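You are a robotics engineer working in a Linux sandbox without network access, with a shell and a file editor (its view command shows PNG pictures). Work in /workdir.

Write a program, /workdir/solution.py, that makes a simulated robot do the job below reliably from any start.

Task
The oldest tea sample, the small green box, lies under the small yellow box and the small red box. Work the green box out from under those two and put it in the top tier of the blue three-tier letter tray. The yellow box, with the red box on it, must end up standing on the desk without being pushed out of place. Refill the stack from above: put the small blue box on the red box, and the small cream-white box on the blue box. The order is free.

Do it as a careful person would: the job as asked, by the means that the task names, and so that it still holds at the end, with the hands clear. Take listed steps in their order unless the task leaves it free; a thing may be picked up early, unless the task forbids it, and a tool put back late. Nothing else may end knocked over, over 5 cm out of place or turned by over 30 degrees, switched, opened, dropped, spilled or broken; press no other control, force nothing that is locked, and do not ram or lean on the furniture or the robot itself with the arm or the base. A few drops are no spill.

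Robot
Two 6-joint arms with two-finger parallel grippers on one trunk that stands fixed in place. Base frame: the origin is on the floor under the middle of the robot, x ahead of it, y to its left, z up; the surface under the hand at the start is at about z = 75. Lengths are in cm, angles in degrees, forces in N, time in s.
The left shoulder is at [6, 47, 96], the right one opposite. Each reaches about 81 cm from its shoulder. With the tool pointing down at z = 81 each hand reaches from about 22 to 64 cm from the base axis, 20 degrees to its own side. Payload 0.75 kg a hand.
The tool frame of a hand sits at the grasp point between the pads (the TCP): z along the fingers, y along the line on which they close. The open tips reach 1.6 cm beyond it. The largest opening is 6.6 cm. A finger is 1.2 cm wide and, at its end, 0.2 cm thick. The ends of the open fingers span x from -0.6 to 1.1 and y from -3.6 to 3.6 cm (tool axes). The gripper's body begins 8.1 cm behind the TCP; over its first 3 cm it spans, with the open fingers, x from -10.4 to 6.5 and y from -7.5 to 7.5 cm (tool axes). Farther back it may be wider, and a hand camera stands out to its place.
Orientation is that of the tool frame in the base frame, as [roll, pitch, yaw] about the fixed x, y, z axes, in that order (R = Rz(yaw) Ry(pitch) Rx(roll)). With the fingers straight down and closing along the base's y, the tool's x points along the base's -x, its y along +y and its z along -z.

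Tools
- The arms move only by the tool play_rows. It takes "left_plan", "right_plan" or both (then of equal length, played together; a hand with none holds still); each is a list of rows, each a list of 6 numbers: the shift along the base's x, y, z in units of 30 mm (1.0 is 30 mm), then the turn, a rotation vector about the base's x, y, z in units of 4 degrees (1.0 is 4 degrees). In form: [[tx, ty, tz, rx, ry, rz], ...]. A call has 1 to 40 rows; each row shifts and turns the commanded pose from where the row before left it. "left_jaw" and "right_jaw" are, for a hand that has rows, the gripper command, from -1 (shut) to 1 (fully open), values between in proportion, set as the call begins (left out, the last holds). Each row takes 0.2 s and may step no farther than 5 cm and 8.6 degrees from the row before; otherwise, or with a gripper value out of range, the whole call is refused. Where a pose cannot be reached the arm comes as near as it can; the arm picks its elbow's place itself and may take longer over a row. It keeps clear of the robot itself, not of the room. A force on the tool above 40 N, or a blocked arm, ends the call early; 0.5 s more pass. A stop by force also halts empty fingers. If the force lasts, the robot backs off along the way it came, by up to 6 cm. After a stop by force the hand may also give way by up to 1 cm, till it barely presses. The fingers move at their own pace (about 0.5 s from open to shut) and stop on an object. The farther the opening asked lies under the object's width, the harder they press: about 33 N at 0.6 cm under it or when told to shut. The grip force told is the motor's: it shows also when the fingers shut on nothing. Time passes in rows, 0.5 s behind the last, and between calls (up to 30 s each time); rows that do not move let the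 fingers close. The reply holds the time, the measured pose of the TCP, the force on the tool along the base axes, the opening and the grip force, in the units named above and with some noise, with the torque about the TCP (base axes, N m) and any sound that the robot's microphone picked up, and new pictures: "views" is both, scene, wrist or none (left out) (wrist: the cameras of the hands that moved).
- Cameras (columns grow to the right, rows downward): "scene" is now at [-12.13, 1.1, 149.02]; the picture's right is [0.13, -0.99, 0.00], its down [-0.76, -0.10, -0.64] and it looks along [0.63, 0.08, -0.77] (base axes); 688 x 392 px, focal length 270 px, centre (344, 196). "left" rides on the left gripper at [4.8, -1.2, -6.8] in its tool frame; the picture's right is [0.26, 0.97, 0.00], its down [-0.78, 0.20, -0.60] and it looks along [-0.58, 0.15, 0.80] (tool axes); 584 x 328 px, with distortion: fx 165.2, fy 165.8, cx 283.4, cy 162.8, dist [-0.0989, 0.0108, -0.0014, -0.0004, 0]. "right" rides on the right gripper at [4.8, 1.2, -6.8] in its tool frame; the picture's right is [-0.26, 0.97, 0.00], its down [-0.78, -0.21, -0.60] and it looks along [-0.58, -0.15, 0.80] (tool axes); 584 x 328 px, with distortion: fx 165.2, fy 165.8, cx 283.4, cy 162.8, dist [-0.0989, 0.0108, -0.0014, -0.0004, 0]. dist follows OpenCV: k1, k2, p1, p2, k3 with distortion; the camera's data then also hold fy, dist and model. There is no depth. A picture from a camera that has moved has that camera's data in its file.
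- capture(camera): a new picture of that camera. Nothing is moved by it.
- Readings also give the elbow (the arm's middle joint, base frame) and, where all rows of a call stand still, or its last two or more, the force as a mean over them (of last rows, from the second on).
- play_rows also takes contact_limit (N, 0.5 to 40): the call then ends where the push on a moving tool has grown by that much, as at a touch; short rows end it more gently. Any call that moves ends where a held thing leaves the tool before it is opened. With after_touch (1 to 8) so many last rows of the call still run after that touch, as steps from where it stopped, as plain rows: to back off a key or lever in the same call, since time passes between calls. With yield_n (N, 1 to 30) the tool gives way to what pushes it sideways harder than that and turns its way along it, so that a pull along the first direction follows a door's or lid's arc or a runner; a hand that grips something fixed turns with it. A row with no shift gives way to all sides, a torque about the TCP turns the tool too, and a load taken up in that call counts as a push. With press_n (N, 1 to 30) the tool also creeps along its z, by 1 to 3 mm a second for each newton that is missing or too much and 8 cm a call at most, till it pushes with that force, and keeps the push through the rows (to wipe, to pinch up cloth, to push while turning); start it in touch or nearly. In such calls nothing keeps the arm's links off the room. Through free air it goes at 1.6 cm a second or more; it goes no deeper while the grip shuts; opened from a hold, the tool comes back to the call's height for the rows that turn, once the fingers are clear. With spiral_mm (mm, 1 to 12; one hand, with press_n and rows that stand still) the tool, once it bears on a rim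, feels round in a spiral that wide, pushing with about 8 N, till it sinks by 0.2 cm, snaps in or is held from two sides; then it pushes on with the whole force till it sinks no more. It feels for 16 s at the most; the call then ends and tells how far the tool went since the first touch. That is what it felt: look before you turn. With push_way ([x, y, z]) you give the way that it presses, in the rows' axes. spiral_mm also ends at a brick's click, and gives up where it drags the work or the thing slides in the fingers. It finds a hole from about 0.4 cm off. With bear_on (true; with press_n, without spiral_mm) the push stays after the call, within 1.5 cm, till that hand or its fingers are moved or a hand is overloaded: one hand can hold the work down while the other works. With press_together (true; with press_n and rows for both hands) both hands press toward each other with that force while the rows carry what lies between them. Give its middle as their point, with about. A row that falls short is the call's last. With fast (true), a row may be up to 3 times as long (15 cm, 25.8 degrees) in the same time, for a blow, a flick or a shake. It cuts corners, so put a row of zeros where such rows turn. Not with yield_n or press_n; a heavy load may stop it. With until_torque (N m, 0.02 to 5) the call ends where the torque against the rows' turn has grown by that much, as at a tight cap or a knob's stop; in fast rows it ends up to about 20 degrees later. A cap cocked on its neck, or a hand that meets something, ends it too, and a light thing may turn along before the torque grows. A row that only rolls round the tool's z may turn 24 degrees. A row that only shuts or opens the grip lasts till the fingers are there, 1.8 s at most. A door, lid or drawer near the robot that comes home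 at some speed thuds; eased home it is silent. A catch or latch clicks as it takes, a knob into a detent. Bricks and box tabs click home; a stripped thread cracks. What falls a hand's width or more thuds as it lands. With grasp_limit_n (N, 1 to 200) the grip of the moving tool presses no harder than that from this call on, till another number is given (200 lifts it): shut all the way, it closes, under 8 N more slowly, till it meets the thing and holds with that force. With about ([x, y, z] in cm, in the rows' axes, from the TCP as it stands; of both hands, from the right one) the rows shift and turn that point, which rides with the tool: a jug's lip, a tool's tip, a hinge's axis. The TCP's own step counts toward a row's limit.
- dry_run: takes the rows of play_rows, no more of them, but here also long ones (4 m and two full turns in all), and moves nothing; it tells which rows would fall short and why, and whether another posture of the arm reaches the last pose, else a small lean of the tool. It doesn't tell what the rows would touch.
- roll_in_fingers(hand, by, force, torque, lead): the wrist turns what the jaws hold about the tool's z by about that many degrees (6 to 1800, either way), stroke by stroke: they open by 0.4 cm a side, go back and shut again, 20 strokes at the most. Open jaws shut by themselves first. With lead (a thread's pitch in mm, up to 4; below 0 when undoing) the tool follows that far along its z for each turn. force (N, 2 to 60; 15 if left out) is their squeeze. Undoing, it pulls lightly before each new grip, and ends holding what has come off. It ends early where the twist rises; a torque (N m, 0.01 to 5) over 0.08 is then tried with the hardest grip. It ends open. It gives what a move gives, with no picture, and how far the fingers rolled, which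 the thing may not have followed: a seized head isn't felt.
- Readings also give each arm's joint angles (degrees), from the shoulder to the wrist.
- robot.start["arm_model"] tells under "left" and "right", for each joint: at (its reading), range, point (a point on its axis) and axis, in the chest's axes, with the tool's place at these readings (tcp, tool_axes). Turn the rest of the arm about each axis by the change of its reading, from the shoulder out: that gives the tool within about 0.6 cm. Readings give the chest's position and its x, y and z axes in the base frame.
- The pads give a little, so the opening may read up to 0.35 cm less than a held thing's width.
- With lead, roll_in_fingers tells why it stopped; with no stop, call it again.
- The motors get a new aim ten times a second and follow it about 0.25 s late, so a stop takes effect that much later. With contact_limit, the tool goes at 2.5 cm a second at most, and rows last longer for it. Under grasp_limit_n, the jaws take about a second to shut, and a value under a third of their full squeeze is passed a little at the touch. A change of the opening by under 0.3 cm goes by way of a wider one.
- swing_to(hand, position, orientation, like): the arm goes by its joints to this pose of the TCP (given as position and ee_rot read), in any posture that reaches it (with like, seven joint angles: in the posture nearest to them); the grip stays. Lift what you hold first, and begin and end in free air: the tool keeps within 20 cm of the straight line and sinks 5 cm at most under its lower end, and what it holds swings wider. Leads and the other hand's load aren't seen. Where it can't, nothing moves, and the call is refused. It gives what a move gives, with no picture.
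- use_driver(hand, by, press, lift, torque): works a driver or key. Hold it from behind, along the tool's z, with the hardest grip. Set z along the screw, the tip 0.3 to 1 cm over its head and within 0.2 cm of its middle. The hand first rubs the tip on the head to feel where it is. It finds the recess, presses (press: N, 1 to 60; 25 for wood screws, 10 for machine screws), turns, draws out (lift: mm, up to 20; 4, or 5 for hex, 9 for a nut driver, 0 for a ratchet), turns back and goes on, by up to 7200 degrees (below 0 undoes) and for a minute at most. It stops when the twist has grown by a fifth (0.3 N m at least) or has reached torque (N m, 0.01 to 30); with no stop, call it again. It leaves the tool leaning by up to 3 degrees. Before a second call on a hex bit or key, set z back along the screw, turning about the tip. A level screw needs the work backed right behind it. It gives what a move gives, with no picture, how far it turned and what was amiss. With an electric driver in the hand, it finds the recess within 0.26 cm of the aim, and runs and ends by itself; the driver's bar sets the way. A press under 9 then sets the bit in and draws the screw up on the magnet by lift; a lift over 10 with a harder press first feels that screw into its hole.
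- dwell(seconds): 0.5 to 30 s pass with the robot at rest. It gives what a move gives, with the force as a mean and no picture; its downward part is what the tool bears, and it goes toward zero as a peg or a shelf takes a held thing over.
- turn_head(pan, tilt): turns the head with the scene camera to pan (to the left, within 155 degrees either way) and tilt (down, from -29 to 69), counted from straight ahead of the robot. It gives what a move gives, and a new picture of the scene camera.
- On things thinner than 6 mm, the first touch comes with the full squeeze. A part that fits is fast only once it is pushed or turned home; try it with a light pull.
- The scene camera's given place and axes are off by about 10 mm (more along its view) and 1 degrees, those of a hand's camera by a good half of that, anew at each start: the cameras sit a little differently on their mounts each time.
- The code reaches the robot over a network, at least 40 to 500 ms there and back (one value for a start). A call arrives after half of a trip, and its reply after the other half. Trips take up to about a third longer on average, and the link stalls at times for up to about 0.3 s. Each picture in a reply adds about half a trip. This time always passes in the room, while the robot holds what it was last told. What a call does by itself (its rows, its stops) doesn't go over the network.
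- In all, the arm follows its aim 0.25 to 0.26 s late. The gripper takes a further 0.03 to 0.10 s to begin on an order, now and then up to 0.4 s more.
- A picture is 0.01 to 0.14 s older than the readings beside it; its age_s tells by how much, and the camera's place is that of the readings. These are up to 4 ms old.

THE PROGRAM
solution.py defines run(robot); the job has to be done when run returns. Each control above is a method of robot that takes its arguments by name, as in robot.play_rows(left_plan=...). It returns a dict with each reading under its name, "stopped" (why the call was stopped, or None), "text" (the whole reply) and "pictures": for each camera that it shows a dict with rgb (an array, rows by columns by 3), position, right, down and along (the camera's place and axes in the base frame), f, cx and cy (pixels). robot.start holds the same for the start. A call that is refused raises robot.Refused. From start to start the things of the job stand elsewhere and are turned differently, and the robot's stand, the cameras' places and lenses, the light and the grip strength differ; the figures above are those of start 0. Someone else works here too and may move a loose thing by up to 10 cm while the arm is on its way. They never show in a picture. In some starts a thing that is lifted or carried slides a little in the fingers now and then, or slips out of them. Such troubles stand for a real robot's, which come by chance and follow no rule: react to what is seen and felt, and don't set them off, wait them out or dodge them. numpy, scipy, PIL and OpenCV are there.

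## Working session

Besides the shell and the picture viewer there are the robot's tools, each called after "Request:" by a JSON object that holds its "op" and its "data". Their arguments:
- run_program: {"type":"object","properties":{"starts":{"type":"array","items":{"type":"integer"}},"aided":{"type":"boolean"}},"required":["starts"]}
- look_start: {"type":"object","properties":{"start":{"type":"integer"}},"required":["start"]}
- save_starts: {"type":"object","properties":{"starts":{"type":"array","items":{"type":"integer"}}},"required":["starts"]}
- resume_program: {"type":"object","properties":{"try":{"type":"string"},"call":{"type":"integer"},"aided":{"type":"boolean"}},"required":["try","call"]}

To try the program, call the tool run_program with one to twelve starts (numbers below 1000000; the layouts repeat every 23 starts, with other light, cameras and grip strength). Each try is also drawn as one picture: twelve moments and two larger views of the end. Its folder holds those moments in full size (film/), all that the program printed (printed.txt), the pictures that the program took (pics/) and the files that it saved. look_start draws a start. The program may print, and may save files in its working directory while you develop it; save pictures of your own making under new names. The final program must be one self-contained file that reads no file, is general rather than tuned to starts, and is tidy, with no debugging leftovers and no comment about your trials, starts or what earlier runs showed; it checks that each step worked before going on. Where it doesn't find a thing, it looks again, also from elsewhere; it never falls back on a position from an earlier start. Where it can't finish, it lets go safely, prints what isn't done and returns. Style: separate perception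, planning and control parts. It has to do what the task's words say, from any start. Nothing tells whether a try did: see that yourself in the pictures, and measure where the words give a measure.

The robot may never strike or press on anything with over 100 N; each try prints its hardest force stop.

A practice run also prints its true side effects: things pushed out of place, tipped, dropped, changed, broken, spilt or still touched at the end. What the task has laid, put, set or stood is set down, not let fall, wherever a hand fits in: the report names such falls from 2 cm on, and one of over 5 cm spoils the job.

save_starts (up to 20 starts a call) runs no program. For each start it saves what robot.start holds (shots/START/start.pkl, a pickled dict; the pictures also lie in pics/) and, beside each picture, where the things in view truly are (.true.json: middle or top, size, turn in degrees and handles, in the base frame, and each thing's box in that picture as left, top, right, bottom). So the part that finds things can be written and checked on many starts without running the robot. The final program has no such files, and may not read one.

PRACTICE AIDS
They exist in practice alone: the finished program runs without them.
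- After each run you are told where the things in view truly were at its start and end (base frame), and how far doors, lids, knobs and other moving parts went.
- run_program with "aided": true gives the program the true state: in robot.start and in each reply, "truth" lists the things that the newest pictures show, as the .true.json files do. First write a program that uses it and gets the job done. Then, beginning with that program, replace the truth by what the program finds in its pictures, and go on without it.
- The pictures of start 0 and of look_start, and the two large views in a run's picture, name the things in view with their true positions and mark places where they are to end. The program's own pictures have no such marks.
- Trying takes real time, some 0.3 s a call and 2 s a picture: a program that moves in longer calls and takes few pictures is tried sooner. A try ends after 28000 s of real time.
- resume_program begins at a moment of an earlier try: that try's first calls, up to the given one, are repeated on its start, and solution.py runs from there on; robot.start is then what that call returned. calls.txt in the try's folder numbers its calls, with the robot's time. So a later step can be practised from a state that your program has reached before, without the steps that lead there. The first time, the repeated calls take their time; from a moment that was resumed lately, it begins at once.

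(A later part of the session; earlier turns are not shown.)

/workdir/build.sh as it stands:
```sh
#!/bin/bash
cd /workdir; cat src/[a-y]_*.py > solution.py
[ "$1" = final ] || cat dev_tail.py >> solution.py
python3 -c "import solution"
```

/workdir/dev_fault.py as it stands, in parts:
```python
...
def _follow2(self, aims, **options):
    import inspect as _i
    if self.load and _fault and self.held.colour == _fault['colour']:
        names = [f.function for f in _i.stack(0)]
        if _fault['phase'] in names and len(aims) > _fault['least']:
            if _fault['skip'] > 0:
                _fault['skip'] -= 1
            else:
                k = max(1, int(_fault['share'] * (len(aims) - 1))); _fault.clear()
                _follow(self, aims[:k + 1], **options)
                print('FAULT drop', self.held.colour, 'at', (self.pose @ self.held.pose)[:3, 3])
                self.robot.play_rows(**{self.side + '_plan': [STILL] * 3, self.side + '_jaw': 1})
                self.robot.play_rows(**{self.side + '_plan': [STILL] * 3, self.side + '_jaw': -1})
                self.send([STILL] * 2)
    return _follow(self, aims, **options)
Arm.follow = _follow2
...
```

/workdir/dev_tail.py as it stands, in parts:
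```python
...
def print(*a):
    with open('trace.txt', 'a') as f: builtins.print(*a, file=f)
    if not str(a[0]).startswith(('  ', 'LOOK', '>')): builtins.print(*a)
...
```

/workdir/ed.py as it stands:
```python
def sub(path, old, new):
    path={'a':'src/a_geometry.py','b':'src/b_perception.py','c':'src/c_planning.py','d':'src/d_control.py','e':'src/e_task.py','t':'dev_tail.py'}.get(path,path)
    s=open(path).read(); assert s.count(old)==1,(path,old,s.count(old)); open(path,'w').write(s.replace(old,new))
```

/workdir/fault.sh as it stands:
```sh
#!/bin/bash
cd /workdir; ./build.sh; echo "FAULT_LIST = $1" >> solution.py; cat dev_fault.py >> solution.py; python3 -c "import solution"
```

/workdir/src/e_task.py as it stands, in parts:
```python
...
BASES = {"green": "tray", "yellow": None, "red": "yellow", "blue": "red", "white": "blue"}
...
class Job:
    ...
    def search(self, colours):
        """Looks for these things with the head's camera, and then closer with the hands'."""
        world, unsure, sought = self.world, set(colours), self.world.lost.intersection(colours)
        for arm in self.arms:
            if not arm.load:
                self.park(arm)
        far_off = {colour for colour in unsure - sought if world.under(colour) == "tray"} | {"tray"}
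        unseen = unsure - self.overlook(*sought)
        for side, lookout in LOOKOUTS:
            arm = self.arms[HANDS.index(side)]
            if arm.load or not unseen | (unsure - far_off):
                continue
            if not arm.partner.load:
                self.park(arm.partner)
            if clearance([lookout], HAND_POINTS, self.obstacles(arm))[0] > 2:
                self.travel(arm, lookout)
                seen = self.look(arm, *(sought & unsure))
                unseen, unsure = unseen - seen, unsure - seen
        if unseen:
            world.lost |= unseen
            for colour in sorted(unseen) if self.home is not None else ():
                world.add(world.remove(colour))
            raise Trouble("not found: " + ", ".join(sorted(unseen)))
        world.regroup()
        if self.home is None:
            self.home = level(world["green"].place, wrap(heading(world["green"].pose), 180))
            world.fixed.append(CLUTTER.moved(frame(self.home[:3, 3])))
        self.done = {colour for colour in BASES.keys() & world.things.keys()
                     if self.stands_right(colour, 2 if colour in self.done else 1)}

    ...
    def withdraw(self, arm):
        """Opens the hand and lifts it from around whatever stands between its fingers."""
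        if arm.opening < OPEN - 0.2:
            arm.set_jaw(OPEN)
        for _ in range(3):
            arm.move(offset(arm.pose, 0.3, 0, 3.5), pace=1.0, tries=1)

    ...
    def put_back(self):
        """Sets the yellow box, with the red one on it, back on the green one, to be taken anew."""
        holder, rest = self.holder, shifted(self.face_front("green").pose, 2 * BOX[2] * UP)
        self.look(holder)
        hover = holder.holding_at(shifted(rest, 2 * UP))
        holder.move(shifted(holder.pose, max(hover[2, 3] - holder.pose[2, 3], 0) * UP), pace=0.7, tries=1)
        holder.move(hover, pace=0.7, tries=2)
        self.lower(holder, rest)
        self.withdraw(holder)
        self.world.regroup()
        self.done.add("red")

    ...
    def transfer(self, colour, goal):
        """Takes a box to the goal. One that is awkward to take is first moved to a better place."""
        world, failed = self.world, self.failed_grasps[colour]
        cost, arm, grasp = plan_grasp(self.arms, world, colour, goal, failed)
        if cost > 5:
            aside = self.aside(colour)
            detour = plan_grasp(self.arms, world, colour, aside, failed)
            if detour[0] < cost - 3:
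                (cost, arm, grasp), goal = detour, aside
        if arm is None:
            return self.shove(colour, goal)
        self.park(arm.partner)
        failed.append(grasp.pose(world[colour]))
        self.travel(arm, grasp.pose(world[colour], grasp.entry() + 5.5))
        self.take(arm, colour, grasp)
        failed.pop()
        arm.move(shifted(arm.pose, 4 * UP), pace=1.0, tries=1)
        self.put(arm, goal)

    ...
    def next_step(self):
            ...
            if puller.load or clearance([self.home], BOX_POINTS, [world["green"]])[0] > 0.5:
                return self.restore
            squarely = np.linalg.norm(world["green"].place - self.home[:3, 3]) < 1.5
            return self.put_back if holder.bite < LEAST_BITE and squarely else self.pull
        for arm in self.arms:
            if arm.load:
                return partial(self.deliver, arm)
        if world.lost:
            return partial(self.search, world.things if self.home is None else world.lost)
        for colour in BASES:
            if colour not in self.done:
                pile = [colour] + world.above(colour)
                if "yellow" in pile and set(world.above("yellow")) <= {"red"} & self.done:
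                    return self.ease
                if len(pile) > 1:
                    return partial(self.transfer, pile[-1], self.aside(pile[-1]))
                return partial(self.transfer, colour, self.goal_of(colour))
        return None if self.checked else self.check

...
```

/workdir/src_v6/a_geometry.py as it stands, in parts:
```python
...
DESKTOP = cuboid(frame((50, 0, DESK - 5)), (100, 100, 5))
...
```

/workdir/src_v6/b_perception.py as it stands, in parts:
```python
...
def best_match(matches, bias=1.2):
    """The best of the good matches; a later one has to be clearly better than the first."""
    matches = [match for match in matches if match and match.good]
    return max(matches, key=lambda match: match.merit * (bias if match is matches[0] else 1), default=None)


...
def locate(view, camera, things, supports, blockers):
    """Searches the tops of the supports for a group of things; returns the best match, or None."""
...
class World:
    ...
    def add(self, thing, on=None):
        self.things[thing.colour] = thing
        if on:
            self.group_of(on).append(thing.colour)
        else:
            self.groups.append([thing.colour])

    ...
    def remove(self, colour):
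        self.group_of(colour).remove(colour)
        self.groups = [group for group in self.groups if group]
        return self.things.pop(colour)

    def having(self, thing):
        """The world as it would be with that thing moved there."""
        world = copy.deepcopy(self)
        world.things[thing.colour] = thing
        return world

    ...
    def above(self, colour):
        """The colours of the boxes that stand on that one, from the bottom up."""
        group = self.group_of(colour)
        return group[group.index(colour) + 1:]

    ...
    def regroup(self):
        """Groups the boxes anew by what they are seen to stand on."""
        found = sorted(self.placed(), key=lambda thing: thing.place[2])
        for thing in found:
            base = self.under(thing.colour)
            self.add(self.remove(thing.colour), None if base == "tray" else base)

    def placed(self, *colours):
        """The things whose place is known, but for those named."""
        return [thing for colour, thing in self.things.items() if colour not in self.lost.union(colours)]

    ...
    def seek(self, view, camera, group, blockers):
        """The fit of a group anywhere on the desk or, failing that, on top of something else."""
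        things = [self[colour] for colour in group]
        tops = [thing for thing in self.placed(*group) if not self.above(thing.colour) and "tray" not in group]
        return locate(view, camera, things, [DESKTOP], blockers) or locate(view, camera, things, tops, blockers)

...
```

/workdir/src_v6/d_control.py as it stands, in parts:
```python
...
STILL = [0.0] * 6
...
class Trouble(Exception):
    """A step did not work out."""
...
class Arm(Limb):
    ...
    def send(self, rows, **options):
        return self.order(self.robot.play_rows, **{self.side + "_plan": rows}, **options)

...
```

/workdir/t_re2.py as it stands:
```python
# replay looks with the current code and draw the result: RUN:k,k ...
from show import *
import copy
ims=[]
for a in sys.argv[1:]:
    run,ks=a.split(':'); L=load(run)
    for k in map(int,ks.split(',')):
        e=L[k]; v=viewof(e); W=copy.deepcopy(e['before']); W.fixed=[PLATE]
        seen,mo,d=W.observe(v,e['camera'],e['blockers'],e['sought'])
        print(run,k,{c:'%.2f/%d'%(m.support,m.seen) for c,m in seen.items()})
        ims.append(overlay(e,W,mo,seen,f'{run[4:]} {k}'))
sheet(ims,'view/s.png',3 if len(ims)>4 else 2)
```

View /workdir/view/s.png

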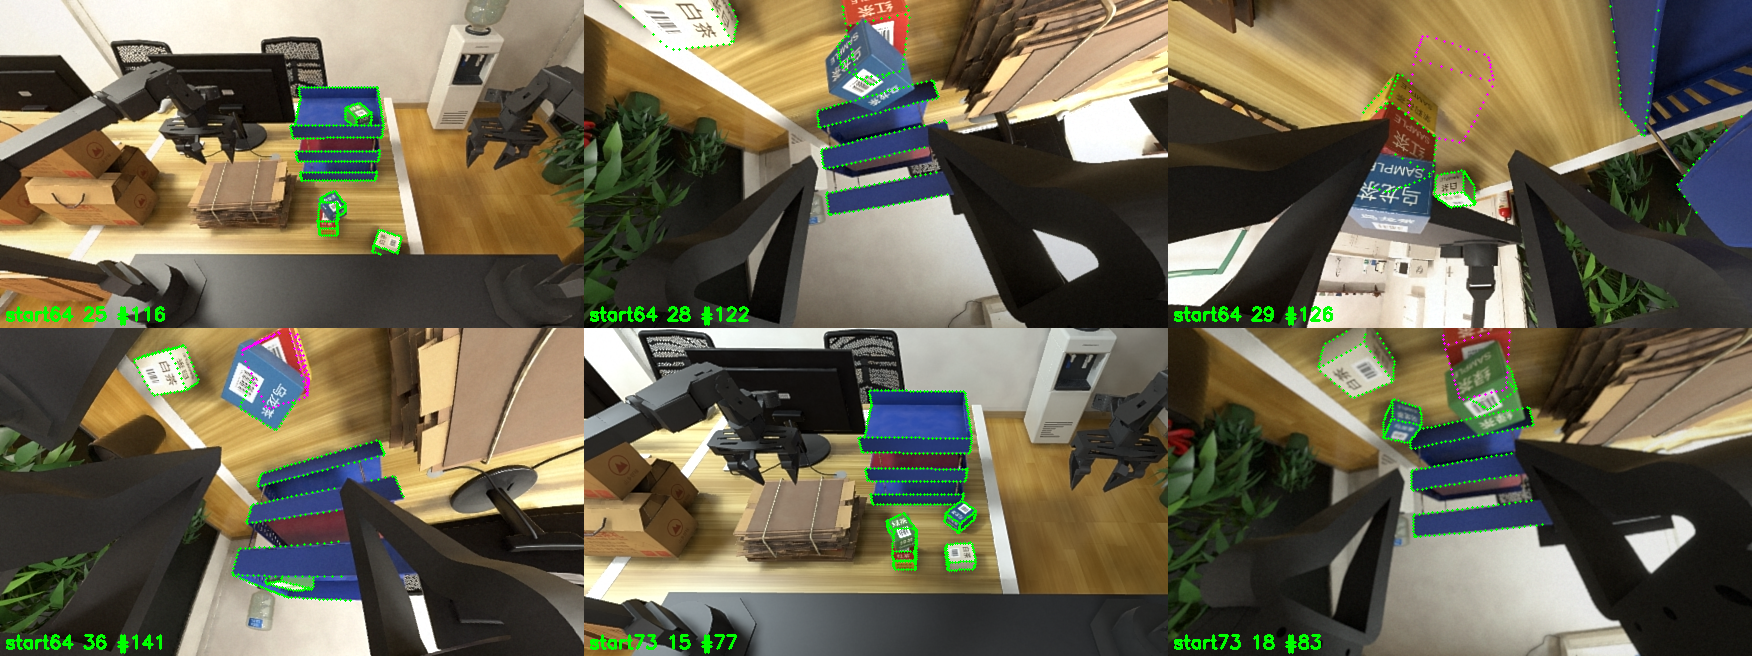

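```bash
cd /workdir && cat > /tmp/e1.py <<'EOF'
import sys; sys.path.insert(0,'/workdir')
from ed import sub
sub('b','''        """The fit of a group anywhere on the desk or, failing that, on top of something else."""
        things = [self[colour] for colour in group]
        tops = [thing for thing in self.placed(*group) if not self.above(thing.colour) and "tray" not in group]
        return locate(view, camera, things, [DESKTOP], blockers) or locate(view, camera, things, tops, blockers)
''','''        """The best fit of a group anywhere on the desk or on top of something else."""
        tops = [thing for thing in self.placed(*group) if not self.above(thing.colour) and "tray" not in group]
        return locate(view, camera, [self[colour] for colour in group], [DESKTOP] + tops, blockers)
''')
sub('b','''            if wanted and (lost or in_view) and (not match or match.support < 0.75):
                match = best_match([match, self.seek(view, known, group, blockers)], bias=1.5)
''','''            if lost or (wanted and in_view and (not match or match.support < 0.75)):
                match = best_match([match, self.seek(view, known, group, blockers)], bias=1 if lost else 1.5)
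''')
EOF
python3 /tmp/e1.py && ./build.sh && time python3 t_re2.py 020_start64:25,31,38 020_start73:15,21,27; cat lib.py | head -60; cat t_find.py
```

```text
020_start64 25 {'tray': '0.93/149', 'white': '0.87/28', 'yellow': '0.81/32', 'red': '0.81/32', 'green': '1.00/30', 'blue': '1.00/38'}
020_start64 31 {'tray': '0.92/148', 'white': '0.82/27', 'yellow': '0.85/33', 'red': '0.85/33', 'blue': '1.00/38', 'green': '1.00/29'}
020_start64 38 {'tray': '0.92/145', 'white': '0.84/26', 'yellow': '0.85/33', 'red': '0.85/33', 'blue': '1.00/38', 'green': '0.97/29'}
020_start73 15 {'tray': '0.93/167', 'blue': '1.00/43', 'white': '0.99/33', 'yellow': '0.74/32', 'red': '0.74/32', 'green': '1.00/33'}
020_start73 21 {'tray': '0.93/167', 'blue': '1.00/43', 'white': '1.00/33', 'yellow': '0.74/32', 'red': '0.74/32', 'green': '1.00/32'}
020_start73 27 {'tray': '0.93/167', 'blue': '1.00/43', 'white': '0.99/33', 'yellow': '0.74/32', 'red': '0.74/32', 'green': '1.00/32'}
import glob,pickle,json
for _f in sorted(glob.glob('/workdir/src/[a-y]_*.py')): exec(compile(open(_f).read(),_f,'exec'))
np.set_printoptions(precision=2,suppress=True,linewidth=200)
from sheet import sheet
def readpose(r,h): return frame(r[h+'_position'],Rotation.from_euler('xyz',r[h+'_ee_rot'],degrees=True).as_matrix())
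def draw(rgb,view,items,crop=None,z=2):
    x,y,w,h=crop or (0,0,rgb.shape[1],rgb.shape[0])
    im=cv2.resize(rgb[y:y+h,x:x+w],None,fx=z,fy=z,interpolation=cv2.INTER_CUBIC)
    for uv,col in items:
        for u in uv: cv2.circle(im,tuple(np.round((np.clip(u,-1e4,1e4)-[x,y]+0.5)*z-0.5).astype(int)),1,col,-1)
    return im
from lib import *
import time,sys
def truth(i):
    d=json.load(open(f'shots/{i}/pics/000_scene.true.json'))['things']
    return d
ims=[]
for i in range(23):
    s=pickle.load(open(f'shots/{i}/start.pkl','rb')); v=View(s['pictures']['scene']); T=truth(i)
    tb=[np.r_[t['centre'],wrap(t['yaw']+90,180)] for t in T if t['name'].startswith('tea')]+[np.r_[t['top'][:2],75,0] for t in T if 'tier' in t['name']]
    out=[]; cam=Guess(v.stated,spread(.3,.3),v.stated[:3,3]); items=[]; t0=time.time(); bl=[PLATE]
    for G in ([tea_box(c,frame((0,0,77.25+4.5*k))) for k,c in enumerate(('green','yellow','red'))],[letter_tray(frame((0,0,75)))],[tea_box('blue',frame((0,0,77.25)))],[tea_box('white',frame((0,0,77.25)))]):
        m=locate(v,cam,G,bl)
        if m is None: out.append('None'); continue
        P=m.motion@G[0].pose; t=min(tb,key=lambda t:np.linalg.norm(t[:3]-P[:3,3])); bl+=[g.at(m.motion@g.pose) for g in G]
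        out.append('%s %5.1f %5.1f %4.0f s%.2f n%3.0f|'%(G[0].colour[0],*(P[:2,3]-t[:2]),wrap(heading(P)-t[3],180),m.support,m.seen))
        items.append((v.project(inverse(m.group.motion(m.state[6:]))@cam.motion(m.state[:6])@cam.pose,m.points),(0,255,0)))
    print(i,*out,round(time.time()-t0,1))
    c=v.project(v.stated,np.array([42,-3,85.])).astype(int)
    ims.append(draw(s['pictures']['scene']['rgb'],v,items,(c[0]-80,max(0,c[1]-100),160,180),2))
sheet(ims[:15],'view/s.png',5)
real	0m24.028s
user	0m23.888s
sys	0m0.143s
```

View /workdir/view/s.png

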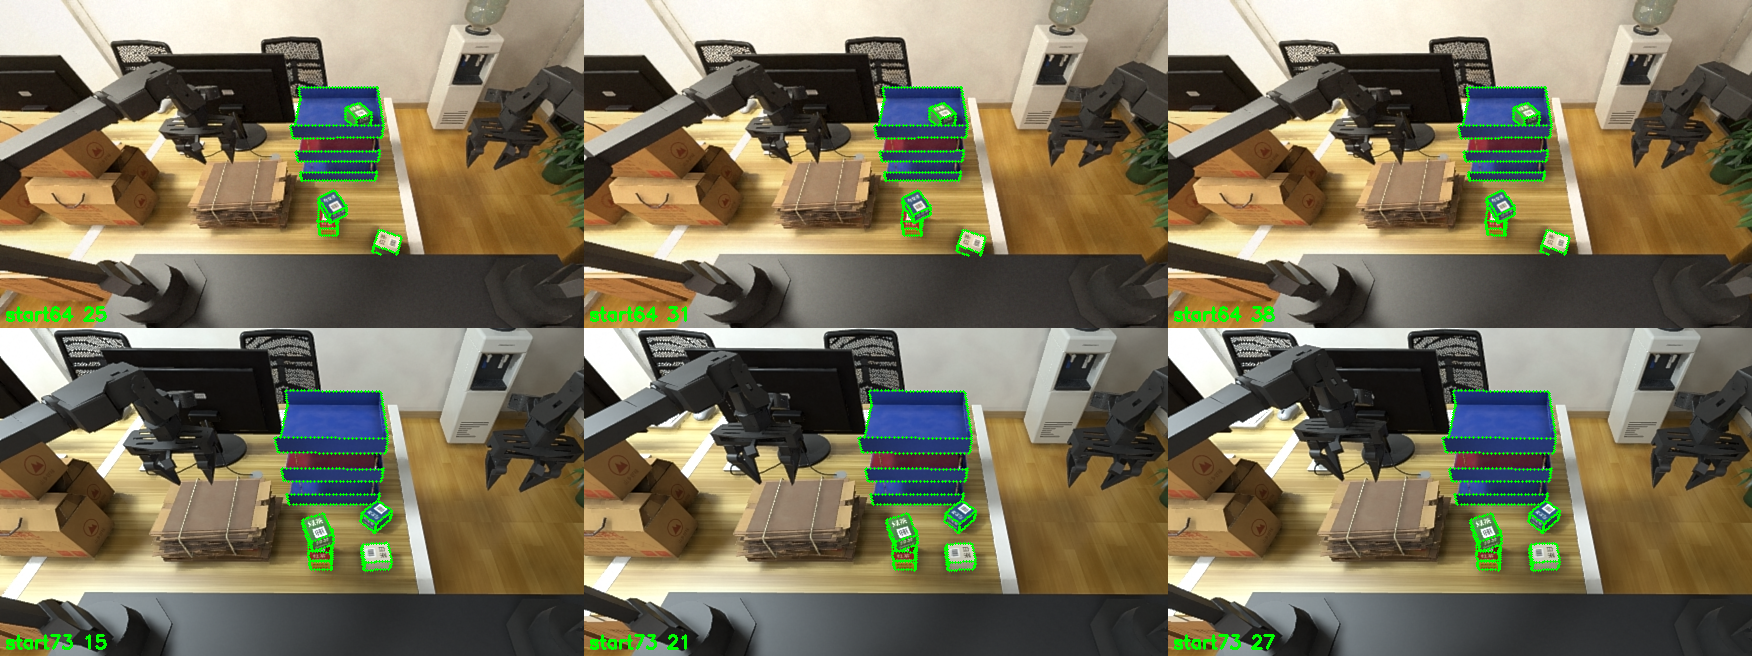

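```bash
cd /workdir && cat > /tmp/e2.py <<'EOF'
import sys; sys.path.insert(0,'/workdir')
from ed import sub
sub('b','''    def having(self, thing):''','''    def single_out(self, colour):
        """Lets a box be looked for and followed on its own, apart from its group."""
        self.add(self.remove(colour))

    def having(self, thing):''')
sub('e','''                world.add(world.remove(colour))
''','''                world.single_out(colour)
''')
sub('e','''            raise Trouble("not found: " + ", ".join(sorted(unseen)))
        world.regroup()
''','''            raise Trouble("not found: " + ", ".join(sorted(unseen)))
''')
sub('e','''        world, failed = self.world, self.failed_grasps[colour]
''','''        world, failed = self.world, self.failed_grasps[colour]
        world.single_out(colour)
''')
sub('e','''        self.withdraw(holder)
        self.world.regroup()
''','''        self.withdraw(holder)
''')
sub('e','''            return partial(self.search, world.things if self.home is None else world.lost)
        for colour in BASES:''','''            return partial(self.search, world.things if self.home is None else world.lost)
        world.regroup()
        for colour in BASES:''')
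sub('dev_fault.py','''                self.robot.play_rows(**{self.side + '_plan': [STILL] * 3, self.side + '_jaw': 1})
                self.robot.play_rows(**{self.side + '_plan': [STILL] * 3, self.side + '_jaw': -1})
                self.send([STILL] * 2)
''','''                self.robot.play_rows(**{self.side + '_plan': [STILL] * 6, self.side + '_jaw': 1})
                self.robot.play_rows(**{self.side + '_plan': [STILL] * 6, self.side + '_jaw': -1})
                self.send([STILL] * 2)
                print('FAULT recaught')
                aims = aims[k:]
''')
EOF
python3 /tmp/e2.py && grep -n "regroup\|single_out" src/*.py
```

```text
src/b_perception.py:466:    def single_out(self, colour):
src/b_perception.py:489:    def regroup(self):
src/e_task.py:108:                world.single_out(colour)
src/e_task.py:231:                world.regroup()
src/e_task.py:365:        world.single_out(colour)
src/e_task.py:449:        world.regroup()
```

```bash
cd /workdir && ./fault.sh "[('green','travel',4,0),('green','travel',4,1),('blue','travel',4,0),('white','travel',4,0),('green','pull',6,1),('yellow','restore',3,0),('yellow','pull',3,0),('blue','transfer',2,0)]"
```

```text
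(no output)
```

Request:
{"op": "run_program", "data": {"starts": [64,73,67,65,69,70,71,74,75,76,77,78]}}

```text
start 64: the program ran to its end; ended at 415 s after 175 calls; force stops 0; side effects: none; picture: runs/021_start64/film.png
truly, at the start (base frame, cm): tea sample box middle [32.0, 5.8, 77.2], turned -90.0 degrees; out-tray stack upper tier top [65.0, 2.5, 97.0], turned -90.0 degrees; tea sample box middle [43.9, -5.2, 77.2], turned 90.0 degrees; tea sample box middle [32.0, 5.8, 86.2], turned -90.0 degrees; tea sample box middle [23.9, -13.6, 77.2], turned -21.0 degrees; tea sample box middle [32.0, 5.8, 81.7], turned -90.0 degrees; tied bundle of flat boxes middle [42.5, 36.0, 82.5], turned -86.0 degrees; flat gift box middle [43.4, 34.6, 77.8], turned -94.0 degrees; flat gift box middle [42.4, 35.3, 76.2], turned -90.0 degrees; flat gift box middle [43.4, 36.1, 77.0], turned -87.0 degrees; flat gift box middle [42.5, 35.6, 75.4], turned -90.0 degrees
truly, at the end (base frame, cm): tea sample box middle [61.2, -4.0, 99.2], turned -50.0 degrees; out-tray stack upper tier top [65.0, 2.5, 97.0], turned -90.0 degrees; tea sample box middle [32.0, 5.6, 86.2], turned 91.0 degrees; tea sample box middle [32.1, 5.6, 81.7], turned -89.0 degrees; tea sample box middle [31.9, 5.5, 90.7], turned 92.0 degrees; tied bundle of flat boxes middle [42.5, 36.0, 82.5], turned -86.0 degrees; flat gift box middle [43.4, 34.6, 77.8], turned -94.0 degrees; flat gift box middle [43.4, 36.1, 77.0], turned -87.0 degrees; flat gift box middle [42.4, 35.3, 76.2], turned -90.0 degrees; flat gift box middle [42.5, 35.6, 75.4], turned -90.0 degrees; tea sample box middle [32.1, 5.5, 77.2], turned -89.0 degrees
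pair [ 0.1  -0.22] [ 0.1  -0.25]
FAULT drop white at [ 25.9  -10.14  92.44]
the white box slipped out of the left hand

start 73: the program ran to its end; ended at 392 s after 187 calls; force stops 0; side effects: none; picture: runs/021_start73/film.png
truly, at the start (base frame, cm): tea sample box middle [32.0, 5.8, 77.2], turned -90.0 degrees; out-tray stack upper tier top [65.0, 2.5, 97.0], turned -90.0 degrees; tea sample box middle [46.4, -11.2, 77.2], turned 45.0 degrees; tea sample box middle [32.0, 5.8, 86.2], turned -90.0 degrees; tea sample box middle [31.6, -10.1, 77.2], turned -176.0 degrees; tea sample box middle [32.0, 5.8, 81.7], turned -90.0 degrees; tied bundle of flat boxes middle [42.5, 36.0, 82.5], turned -86.0 degrees; flat gift box middle [43.4, 34.6, 77.8], turned -94.0 degrees; flat gift box middle [42.4, 35.3, 76.2], turned -90.0 degrees; flat gift box middle [43.4, 36.1, 77.0], turned -87.0 degrees; flat gift box middle [42.5, 35.6, 75.4], turned -90.0 degrees
truly, at the end (base frame, cm): tea sample box middle [60.8, -3.2, 99.2], turned -50.0 degrees; out-tray stack upper tier top [65.0, 2.5, 97.0], turned -90.0 degrees; tea sample box middle [32.3, 6.1, 86.2], turned 91.0 degrees; tea sample box middle [32.1, 5.8, 81.7], turned -88.0 degrees; tea sample box middle [32.2, 5.9, 90.7], turned 90.0 degrees; tied bundle of flat boxes middle [42.5, 36.0, 82.5], turned -86.0 degrees; flat gift box middle [43.4, 34.6, 77.8], turned -94.0 degrees; flat gift box middle [43.4, 36.1, 77.0], turned -87.0 degrees; flat gift box middle [42.4, 35.3, 76.2], turned -90.0 degrees; flat gift box middle [42.5, 35.6, 75.4], turned -90.0 degrees; tea sample box middle [32.2, 5.8, 77.2], turned -88.0 degrees
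FAULT drop yellow at [32.62  6.51 83.33]
FAULT recaught
the yellow box has slid in the fingers
pair [-0.29  0.04] [0.31 0.04]

start 67: the program ran to its end; ended at 580 s after 217 calls; force stops 0; side effects: none; picture: runs/021_start67/film.png
truly, at the start (base frame, cm): tea sample box middle [32.0, 0.8, 77.2], turned -90.0 degrees; out-tray stack upper tier top [65.0, -2.5, 97.0], turned -90.0 degrees; tea sample box middle [38.6, -18.5, 77.2], turned 29.0 degrees; tea sample box middle [32.0, 0.8, 86.2], turned -90.0 degrees; tea sample box middle [28.6, -10.5, 77.2], turned -85.0 degrees; tea sample box middle [32.0, 0.8, 81.7], turned -90.0 degrees; tied bundle of flat boxes middle [42.5, 31.0, 82.5], turned -86.0 degrees; red ledger middle [65.0, -2.0, 87.4], turned -90.0 degrees; flat gift box middle [43.4, 29.6, 77.8], turned -94.0 degrees; out-tray stack middle [65.0, -2.5, 88.3], turned -90.0 degrees; flat gift box middle [42.4, 30.3, 76.2], turned -90.0 degrees; flat gift box middle [43.4, 31.1, 77.0], turned -87.0 degrees
truly, at the end (base frame, cm): tea sample box middle [62.6, -7.5, 99.2], turned -71.0 degrees; out-tray stack upper tier top [65.0, -2.5, 97.0], turned -90.0 degrees; tea sample box middle [32.0, 0.7, 86.2], turned -91.0 degrees; tea sample box middle [32.1, 0.6, 81.7], turned -90.0 degrees; tea sample box middle [23.1, -8.0, 77.2], turned -93.0 degrees; tied bundle of flat boxes middle [42.5, 31.0, 82.5], turned -86.0 degrees; flat gift box middle [43.4, 29.6, 77.8], turned -94.0 degrees; flat gift box middle [43.4, 31.1, 77.0], turned -87.0 degrees; flat gift box middle [42.4, 30.3, 76.2], turned -90.0 degrees; flat gift box middle [42.5, 30.6, 75.4], turned -90.0 degrees; tea sample box middle [32.0, 0.6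, 77.2], turned -90.0 degrees
FAULT drop green at [31.51  7.96 77.44]
FAULT recaught
pair [ 0.07 -0.26] [ 0.06 -0.34]
the white box is not seen where it was
there is no way to get at the white box
there is no way to get at the white box
there is no way to get at the white box
there is no way to get at the white box
there is no way to get at the white box
there is no way to get at the white box
there is no way to get at the white box
there is no way to get at the white box
there is no way to get at the white box
there is no way to get at the white box
there is no way to get at the white box
there is no way to get at the white box
there is no way to get at the white box
Not done: the white box does not stand on the blue.

start 65: the program ran to its end; ended at 432 s after 177 calls; force stops 0; side effects: none; picture: runs/021_start65/film.png
truly, at the start (base frame, cm): tea sample box middle [32.0, 5.8, 77.2], turned -90.0 degrees; out-tray stack upper tier top [65.0, 2.5, 97.0], turned -90.0 degrees; tea sample box middle [43.4, -4.1, 77.2], turned 35.0 degrees; tea sample box middle [32.0, 5.8, 86.2], turned -90.0 degrees; tea sample box middle [22.0, -18.4, 77.3], turned -77.0 degrees; tea sample box middle [32.0, 5.8, 81.7], turned -90.0 degrees; tied bundle of flat boxes middle [42.5, 36.0, 82.5], turned -86.0 degrees; flat gift box middle [43.4, 34.6, 77.8], turned -94.0 degrees; flat gift box middle [42.4, 35.3, 76.2], turned -90.0 degrees; red ledger middle [65.0, 3.0, 87.4], turned -90.0 degrees; flat gift box middle [43.4, 36.1, 77.0], turned -87.0 degrees; out-tray stack middle [65.0, 2.5, 88.3], turned -90.0 degrees; flat gift box middle [42.5, 35.6, 75.4], turned -90.0 degrees
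truly, at the end (base frame, cm): tea sample box middle [60.7, -3.2, 99.2], turned -52.0 degrees; out-tray stack upper tier top [65.0, 2.5, 97.0], turned -90.0 degrees; tea sample box middle [32.2, 5.8, 86.2], turned 90.0 degrees; tea sample box middle [32.2, 5.6, 81.7], turned -90.0 degrees; tea sample box middle [32.2, 5.8, 90.7], turned 89.0 degrees; tied bundle of flat boxes middle [42.5, 36.0, 82.5], turned -86.0 degrees; flat gift box middle [43.4, 34.6, 77.8], turned -94.0 degrees; flat gift box middle [43.4, 36.1, 77.0], turned -87.0 degrees; flat gift box middle [42.4, 35.3, 76.2], turned -90.0 degrees; flat gift box middle [42.5, 35.6, 75.4], turned -90.0 degrees; tea sample box middle [32.1, 5.6, 77.2], turned -90.0 degrees
pair [ 0.22 -0.17] [ 0.21 -0.18]
the blue box is not seen where it was
FAULT drop white at [26.86 -9.54 93.84]
the white box slipped out of the right hand

start 69: the program ran to its end; ended at 428 s after 122 calls; force stops 0; side effects: tea sample box was let fall 3 cm into its place; picture: runs/021_start69/film.png
truly, at the start (base frame, cm): tea sample box middle [32.0, 5.8, 77.2], turned -90.0 degrees; out-tray stack upper tier top [65.0, 2.5, 97.0], turned -90.0 degrees; tea sample box middle [37.3, -4.8, 77.2], turned 126.0 degrees; tea sample box middle [32.0, 5.8, 86.2], turned -90.0 degrees; tea sample box middle [38.6, -14.8, 77.2], turned 103.0 degrees; tea sample box middle [32.0, 5.8, 81.7], turned -90.0 degrees; tied bundle of flat boxes middle [42.5, 36.0, 82.5], turned -86.0 degrees; red ledger middle [65.0, 3.0, 87.4], turned -90.0 degrees; flat gift box middle [43.4, 34.5, 77.8], turned -94.0 degrees; out-tray stack middle [65.0, 2.5, 88.3], turned -90.0 degrees
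truly, at the end (base frame, cm): tea sample box middle [31.9, 14.0, 77.2], turned -75.0 degrees; out-tray stack upper tier top [65.0, 2.5, 97.0], turned -90.0 degrees; tea sample box middle [37.3, -4.8, 77.2], turned 126.0 degrees; tea sample box middle [32.1, 6.0, 81.7], turned -90.0 degrees; tea sample box middle [38.6, -14.8, 77.2], turned 103.0 degrees; tied bundle of flat boxes middle [42.5, 36.0, 82.5], turned -86.0 degrees; flat gift box middle [43.4, 34.5, 77.8], turned -94.0 degrees; flat gift box middle [43.4, 36.1, 77.0], turned -87.0 degrees; flat gift box middle [42.4, 35.3, 76.2], turned -90.0 degrees; flat gift box middle [42.5, 35.6, 75.4], turned -90.0 degrees; tea sample box middle [32.1, 5.8, 77.2], turned -90.0 degrees
FAULT drop green at [31.61 14.38 80.5 ]
the green box slipped out of the right hand
pair [0.05 0.16] [0.13 0.1 ]
there is no way to get at the green box
there is no way to get at the green box
there is no way to get at the green box
there is no way to get at the green box
there is no way to get at the green box
there is no way to get at the green box
there is no way to get at the green box
there is no way to get at the green box
there is no way to get at the green box
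there is no way to get at the green box
there is no way to get at the green box
there is no way to get at the green box
there is no way to get at the green box
Not done: the green box does not stand on the tray.
Not done: the blue box does not stand on the red.
Not done: the white box does not stand on the blue.

start 70: the program ran to its end; ended at 403 s after 186 calls; force stops 0; side effects: none; picture: runs/021_start70/film.png
truly, at the start (base frame, cm): tea sample box middle [32.0, 5.8, 77.2], turned -90.0 degrees; out-tray stack upper tier top [65.0, 2.5, 97.0], turned -90.0 degrees; tea sample box middle [40.9, -6.6, 77.2], turned 52.0 degrees; tea sample box middle [32.0, 5.8, 86.2], turned -90.0 degrees; tea sample box middle [24.1, -8.7, 77.2], turned -69.0 degrees; tea sample box middle [32.0, 5.8, 81.7], turned -90.0 degrees; tied bundle of flat boxes middle [42.5, 36.0, 82.5], turned -86.0 degrees; flat gift box middle [43.4, 34.6, 77.8], turned -94.0 degrees; flat gift box middle [42.4, 35.3, 76.2], turned -90.0 degrees; flat gift box middle [43.4, 36.1, 77.0], turned -87.0 degrees
truly, at the end (base frame, cm): tea sample box middle [61.5, -3.4, 99.2], turned -60.0 degrees; out-tray stack upper tier top [65.0, 2.5, 97.0], turned -90.0 degrees; tea sample box middle [32.3, 6.0, 86.2], turned 90.0 degrees; tea sample box middle [32.3, 5.9, 81.7], turned -88.0 degrees; tea sample box middle [32.2, 6.1, 90.7], turned 90.0 degrees; tied bundle of flat boxes middle [42.5, 36.0, 82.5], turned -86.0 degrees; flat gift box middle [43.4, 34.6, 77.8], turned -94.0 degrees; flat gift box middle [43.4, 36.1, 77.0], turned -87.0 degrees; flat gift box middle [42.4, 35.3, 76.2], turned -90.0 degrees; flat gift box middle [42.5, 35.6, 75.4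], turned -90.0 degrees; tea sample box middle [32.2, 5.8, 77.2], turned -88.0 degrees
FAULT drop green at [31.54 11.49 77.32]
FAULT recaught
pair [ 0.03 -0.07] [-0.01 -0.06]
the place for the blue box is not seen where it was

start 71: the program ran to its end; ended at 320 s after 148 calls; force stops 0; side effects: none; picture: runs/021_start71/film.png
truly, at the start (base frame, cm): tea sample box middle [32.0, 0.8, 77.2], turned -90.0 degrees; out-tray stack upper tier top [65.0, -2.5, 97.0], turned -90.0 degrees; tea sample box middle [29.0, -11.6, 77.2], turned 169.0 degrees; tea sample box middle [32.0, 0.8, 86.2], turned -90.0 degrees; tea sample box middle [31.7, -22.3, 77.3], turned -159.0 degrees; tea sample box middle [32.0, 0.8, 81.7], turned -90.0 degrees; tied bundle of flat boxes middle [42.5, 31.0, 82.5], turned -86.0 degrees; flat gift box middle [43.4, 29.6, 77.8], turned -94.0 degrees; flat gift box middle [42.4, 30.3, 76.2], turned -90.0 degrees; flat gift box middle [43.4, 31.1, 77.0], turned -87.0 degrees; flat gift box middle [42.5, 30.6, 75.4], turned -90.0 degrees; out-tray stack middle [65.0, -2.5, 88.3], turned -90.0 degrees; red ledger middle [65.0, -2.0, 87.4], turned -90.0 degrees
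truly, at the end (base frame, cm): tea sample box middle [66.7, -4.2, 99.2], turned -49.0 degrees; out-tray stack upper tier top [65.0, -2.5, 97.0], turned -90.0 degrees; tea sample box middle [31.8, 0.7, 86.2], turned 89.0 degrees; tea sample box middle [31.9, 0.7, 81.7], turned -91.0 degrees; tea sample box middle [31.6, 1.0, 90.7], turned 89.0 degrees; tied bundle of flat boxes middle [42.5, 31.0, 82.5], turned -86.0 degrees; flat gift box middle [43.4, 29.6, 77.8], turned -94.0 degrees; flat gift box middle [43.4, 31.1, 77.0], turned -87.0 degrees; flat gift box middle [42.4, 30.3, 76.2], turned -90.0 degrees; flat gift box middle [42.5, 30.6, 75.4], turned -90.0 degrees; tea sample box middle [31.9, 0.7, 77.2], turned -91.0 degrees
pair [ 0.02 -0.13] [-0.01 -0.17]
FAULT drop blue at [ 29.12 -11.3   79.02]
FAULT recaught

start 74: the program ran to its end; ended at 564 s after 240 calls; force stops 0; side effects: none; picture: runs/021_start74/film.png
truly, at the start (base frame, cm): tea sample box middle [32.0, 0.8, 77.2], turned -90.0 degrees; out-tray stack upper tier top [65.0, -2.5, 97.0], turned -90.0 degrees; tea sample box middle [47.5, -4.5, 77.2], turned 8.0 degrees; tea sample box middle [32.0, 0.8, 86.2], turned -90.0 degrees; tea sample box middle [22.6, -16.2, 77.2], turned 72.0 degrees; tea sample box middle [32.0, 0.8, 81.7], turned -90.0 degrees; tied bundle of flat boxes middle [42.5, 31.0, 82.5], turned -86.0 degrees; flat gift box middle [43.4, 29.6, 77.8], turned -94.0 degrees; flat gift box middle [42.4, 30.3, 76.2], turned -90.0 degrees; flat gift box middle [43.4, 31.1, 77.0], turned -87.0 degrees; flat gift box middle [42.5, 30.6, 75.4], turned -90.0 degrees
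truly, at the end (base frame, cm): tea sample box middle [68.4, -6.4, 99.2], turned -80.0 degrees; out-tray stack upper tier top [65.0, -2.5, 97.0], turned -90.0 degrees; tea sample box middle [31.7, 0.7, 86.2], turned 91.0 degrees; tea sample box middle [32.0, 0.8, 81.7], turned -90.0 degrees; tea sample box middle [31.7, 0.7, 90.7], turned -90.0 degrees; tied bundle of flat boxes middle [42.5, 31.0, 82.5], turned -86.0 degrees; flat gift box middle [43.4, 29.6, 77.8], turned -94.0 degrees; flat gift box middle [43.4, 31.1, 77.0], turned -87.0 degrees; flat gift box middle [42.4, 30.3, 76.2], turned -90.0 degrees; flat gift box middle [42.5, 30.6, 75.4], turned -90.0 degrees; tea sample box middle [32.0, 0.7, 77.2], turned -90.0 degrees
pair [-0.06 -0.11] [ 0.13 -0.13]
the blue box is not seen where it was
FAULT drop blue at [38.11  7.72 94.73]
the blue box slipped out of the left hand

start 75: the program ran to its end; ended at 321 s after 155 calls; force stops 0; side effects: none; picture: runs/021_start75/film.png
truly, at the start (base frame, cm): tea sample box middle [32.0, 5.8, 77.2], turned -90.0 degrees; out-tray stack upper tier top [65.0, 2.5, 97.0], turned -90.0 degrees; tea sample box middle [36.7, -9.2, 77.2], turned -76.0 degrees; tea sample box middle [32.0, 5.8, 86.2], turned -90.0 degrees; tea sample box middle [25.9, -14.0, 77.2], turned 126.0 degrees; tea sample box middle [32.0, 5.8, 81.7], turned -90.0 degrees; tied bundle of flat boxes middle [42.5, 36.0, 82.5], turned -86.0 degrees; red ledger middle [65.0, 3.0, 87.4], turned -90.0 degrees; out-tray stack middle [65.0, 2.5, 88.3], turned -90.0 degrees; flat gift box middle [43.4, 34.5, 77.8], turned -94.0 degrees
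truly, at the end (base frame, cm): tea sample box middle [61.1, -4.6, 99.2], turned -69.0 degrees; out-tray stack upper tier top [65.0, 2.5, 97.0], turned -90.0 degrees; tea sample box middle [32.4, 5.7, 86.2], turned -91.0 degrees; tea sample box middle [32.3, 5.7, 81.7], turned -90.0 degrees; tea sample box middle [33.0, 5.4, 90.7], turned 113.0 degrees; tied bundle of flat boxes middle [42.5, 36.0, 82.5], turned -86.0 degrees; flat gift box middle [43.4, 34.5, 77.8], turned -94.0 degrees; flat gift box middle [43.4, 36.1, 77.0], turned -87.0 degrees; flat gift box middle [42.4, 35.3, 76.2], turned -90.0 degrees; flat gift box middle [42.5, 35.6, 75.4], turned -90.0 degrees; tea sample box middle [32.9, 4.9, 77.2], turned -89.0 degrees
FAULT drop yellow at [35.25  6.45 82.47]
FAULT recaught
the yellow box did not touch down where it should
pair [ 0.35 -0.19] [ 0.24 -0.22]

start 76: the program ran to its end; ended at 396 s after 114 calls; force stops 0; side effects: tea sample box was let fall 3 cm into its place; picture: runs/021_start76/film.png
truly, at the start (base frame, cm): tea sample box middle [32.0, 5.8, 77.2], turned -90.0 degrees; out-tray stack upper tier top [65.0, 2.5, 97.0], turned -90.0 degrees; tea sample box middle [44.0, 0.0, 77.2], turned 0.0 degrees; tea sample box middle [32.0, 5.8, 86.2], turned -90.0 degrees; tea sample box middle [23.3, -7.6, 77.2], turned 137.0 degrees; tea sample box middle [32.0, 5.8, 81.7], turned -90.0 degrees; tied bundle of flat boxes middle [42.5, 36.0, 82.5], turned -86.0 degrees; flat gift box middle [43.4, 34.5, 77.8], turned -94.0 degrees; flat gift box middle [42.4, 35.3, 76.2], turned -90.0 degrees
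truly, at the end (base frame, cm): tea sample box middle [32.2, 14.5, 77.2], turned -75.0 degrees; out-tray stack upper tier top [65.0, 2.5, 97.0], turned -90.0 degrees; tea sample box middle [44.0, 0.0, 77.2], turned 0.0 degrees; tea sample box middle [32.0, 5.6, 81.7], turned -89.0 degrees; tea sample box middle [23.3, -7.6, 77.2], turned 137.0 degrees; tied bundle of flat boxes middle [42.5, 36.0, 82.5], turned -86.0 degrees; flat gift box middle [43.4, 34.5, 77.8], turned -94.0 degrees; flat gift box middle [43.4, 36.1, 77.0], turned -87.0 degrees; flat gift box middle [42.4, 35.3, 76.2], turned -90.0 degrees; flat gift box middle [42.5, 35.6, 75.4], turned -90.0 degrees; tea sample box middle [32.0, 5.6, 77.2], turned -89.0 degrees
FAULT drop green at [31.88 14.75 80.47]
the green box slipped out of the right hand
pair [ 0.05 -0.51] [ 0.04 -0.39]
there is no way to get at the green box
there is no way to get at the green box
there is no way to get at the green box
there is no way to get at the green box
there is no way to get at the green box
there is no way to get at the green box
there is no way to get at the green box
there is no way to get at the green box
there is no way to get at the green box
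there is no way to get at the green box
there is no way to get at the green box
there is no way to get at the green box
there is no way to get at the green box
Not done: the green box does not stand on the tray.
Not done: the blue box does not stand on the red.
Not done: the white box does not stand on the blue.

start 77: the program ran to its end; ended at 428 s after 167 calls; force stops 0; side effects: none; picture: runs/021_start77/film.png
truly, at the start (base frame, cm): tea sample box middle [32.0, 5.8, 77.2], turned -90.0 degrees; out-tray stack upper tier top [65.0, 2.5, 97.0], turned -90.0 degrees; tea sample box middle [35.7, -14.1, 77.2], turned -44.0 degrees; tea sample box middle [32.0, 5.8, 86.2], turned -90.0 degrees; tea sample box middle [23.9, -8.8, 77.2], turned -39.0 degrees; tea sample box middle [32.0, 5.8, 81.7], turned -90.0 degrees; tied bundle of flat boxes middle [42.5, 36.0, 82.5], turned -86.0 degrees; flat gift box middle [43.4, 34.5, 77.8], turned -94.0 degrees; flat gift box middle [42.4, 35.3, 76.2], turned -90.0 degrees; out-tray stack middle [65.0, 2.5, 88.3], turned -90.0 degrees; flat gift box middle [43.4, 36.1, 77.0], turned -87.0 degrees; red ledger middle [65.0, 3.0, 87.4], turned -90.0 degrees
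truly, at the end (base frame, cm): tea sample box middle [61.5, -3.6, 99.2], turned -62.0 degrees; out-tray stack upper tier top [65.0, 2.5, 97.0], turned -90.0 degrees; tea sample box middle [31.9, 5.7, 86.2], turned -90.0 degrees; tea sample box middle [32.0, 5.7, 81.7], turned -90.0 degrees; tea sample box middle [31.7, 5.5, 90.7], turned 89.0 degrees; tied bundle of flat boxes middle [42.5, 36.0, 82.5], turned -86.0 degrees; flat gift box middle [43.4, 34.5, 77.8], turned -94.0 degrees; flat gift box middle [43.4, 36.1, 77.0], turned -87.0 degrees; flat gift box middle [42.4, 35.3, 76.2], turned -90.0 degrees; flat gift box middle [42.5, 35.6, 75.4], turned -90.0 degrees; tea sample box middle [32.0, 5.6, 77.2], turned -90.0 degrees
FAULT drop green at [32.22 10.51 77.6 ]
FAULT recaught
pair [ 0.08 -0.49] [ 0.09 -0.51]
there is no way to get at the white box
the white box is not seen where it was

start 78: the program ran to its end; ended at 387 s after 172 calls; force stops 0; side effects: none; picture: runs/021_start78/film.png
truly, at the start (base frame, cm): tea sample box middle [32.0, 0.8, 77.2], turned -90.0 degrees; out-tray stack upper tier top [65.0, -2.5, 97.0], turned -90.0 degrees; tea sample box middle [42.3, -17.9, 77.2], turned -52.0 degrees; tea sample box middle [32.0, 0.8, 86.2], turned -90.0 degrees; tea sample box middle [22.6, -12.5, 77.2], turned 157.0 degrees; tea sample box middle [32.0, 0.8, 81.7], turned -90.0 degrees; tied bundle of flat boxes middle [42.5, 31.0, 82.5], turned -86.0 degrees; flat gift box middle [43.4, 29.6, 77.8], turned -94.0 degrees; red ledger middle [65.0, -2.0, 87.4], turned -90.0 degrees; out-tray stack middle [65.0, -2.5, 88.3], turned -90.0 degrees; flat gift box middle [42.4, 30.3, 76.2], turned -90.0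 degrees; flat gift box middle [43.4, 31.1, 77.0], turned -87.0 degrees; flat gift box middle [42.5, 30.6, 75.4], turned -90.0 degrees
truly, at the end (base frame, cm): tea sample box middle [64.0, -7.8, 99.2], turned -61.0 degrees; out-tray stack upper tier top [65.0, -2.5, 97.0], turned -90.0 degrees; tea sample box middle [31.8, 1.0, 86.2], turned 90.0 degrees; tea sample box middle [31.9, 1.0, 81.7], turned -91.0 degrees; tea sample box middle [31.6, 1.1, 90.7], turned 90.0 degrees; tied bundle of flat boxes middle [42.5, 31.0, 82.5], turned -86.0 degrees; flat gift box middle [43.4, 29.6, 77.8], turned -94.0 degrees; flat gift box middle [43.4, 31.1, 77.0], turned -87.0 degrees; flat gift box middle [42.4, 30.3, 76.2], turned -90.0 degrees; flat gift box middle [42.5, 30.6, 75.4], turned -90.0 degrees; tea sample box middle [31.9, 1.0, 77.2], turned -91.0 degrees
FAULT drop green at [31.62  4.15 77.6 ]
FAULT recaught
pair [ 0.03 -0.01] [ 0.03 -0.04]
the blue box is not seen where it was
```

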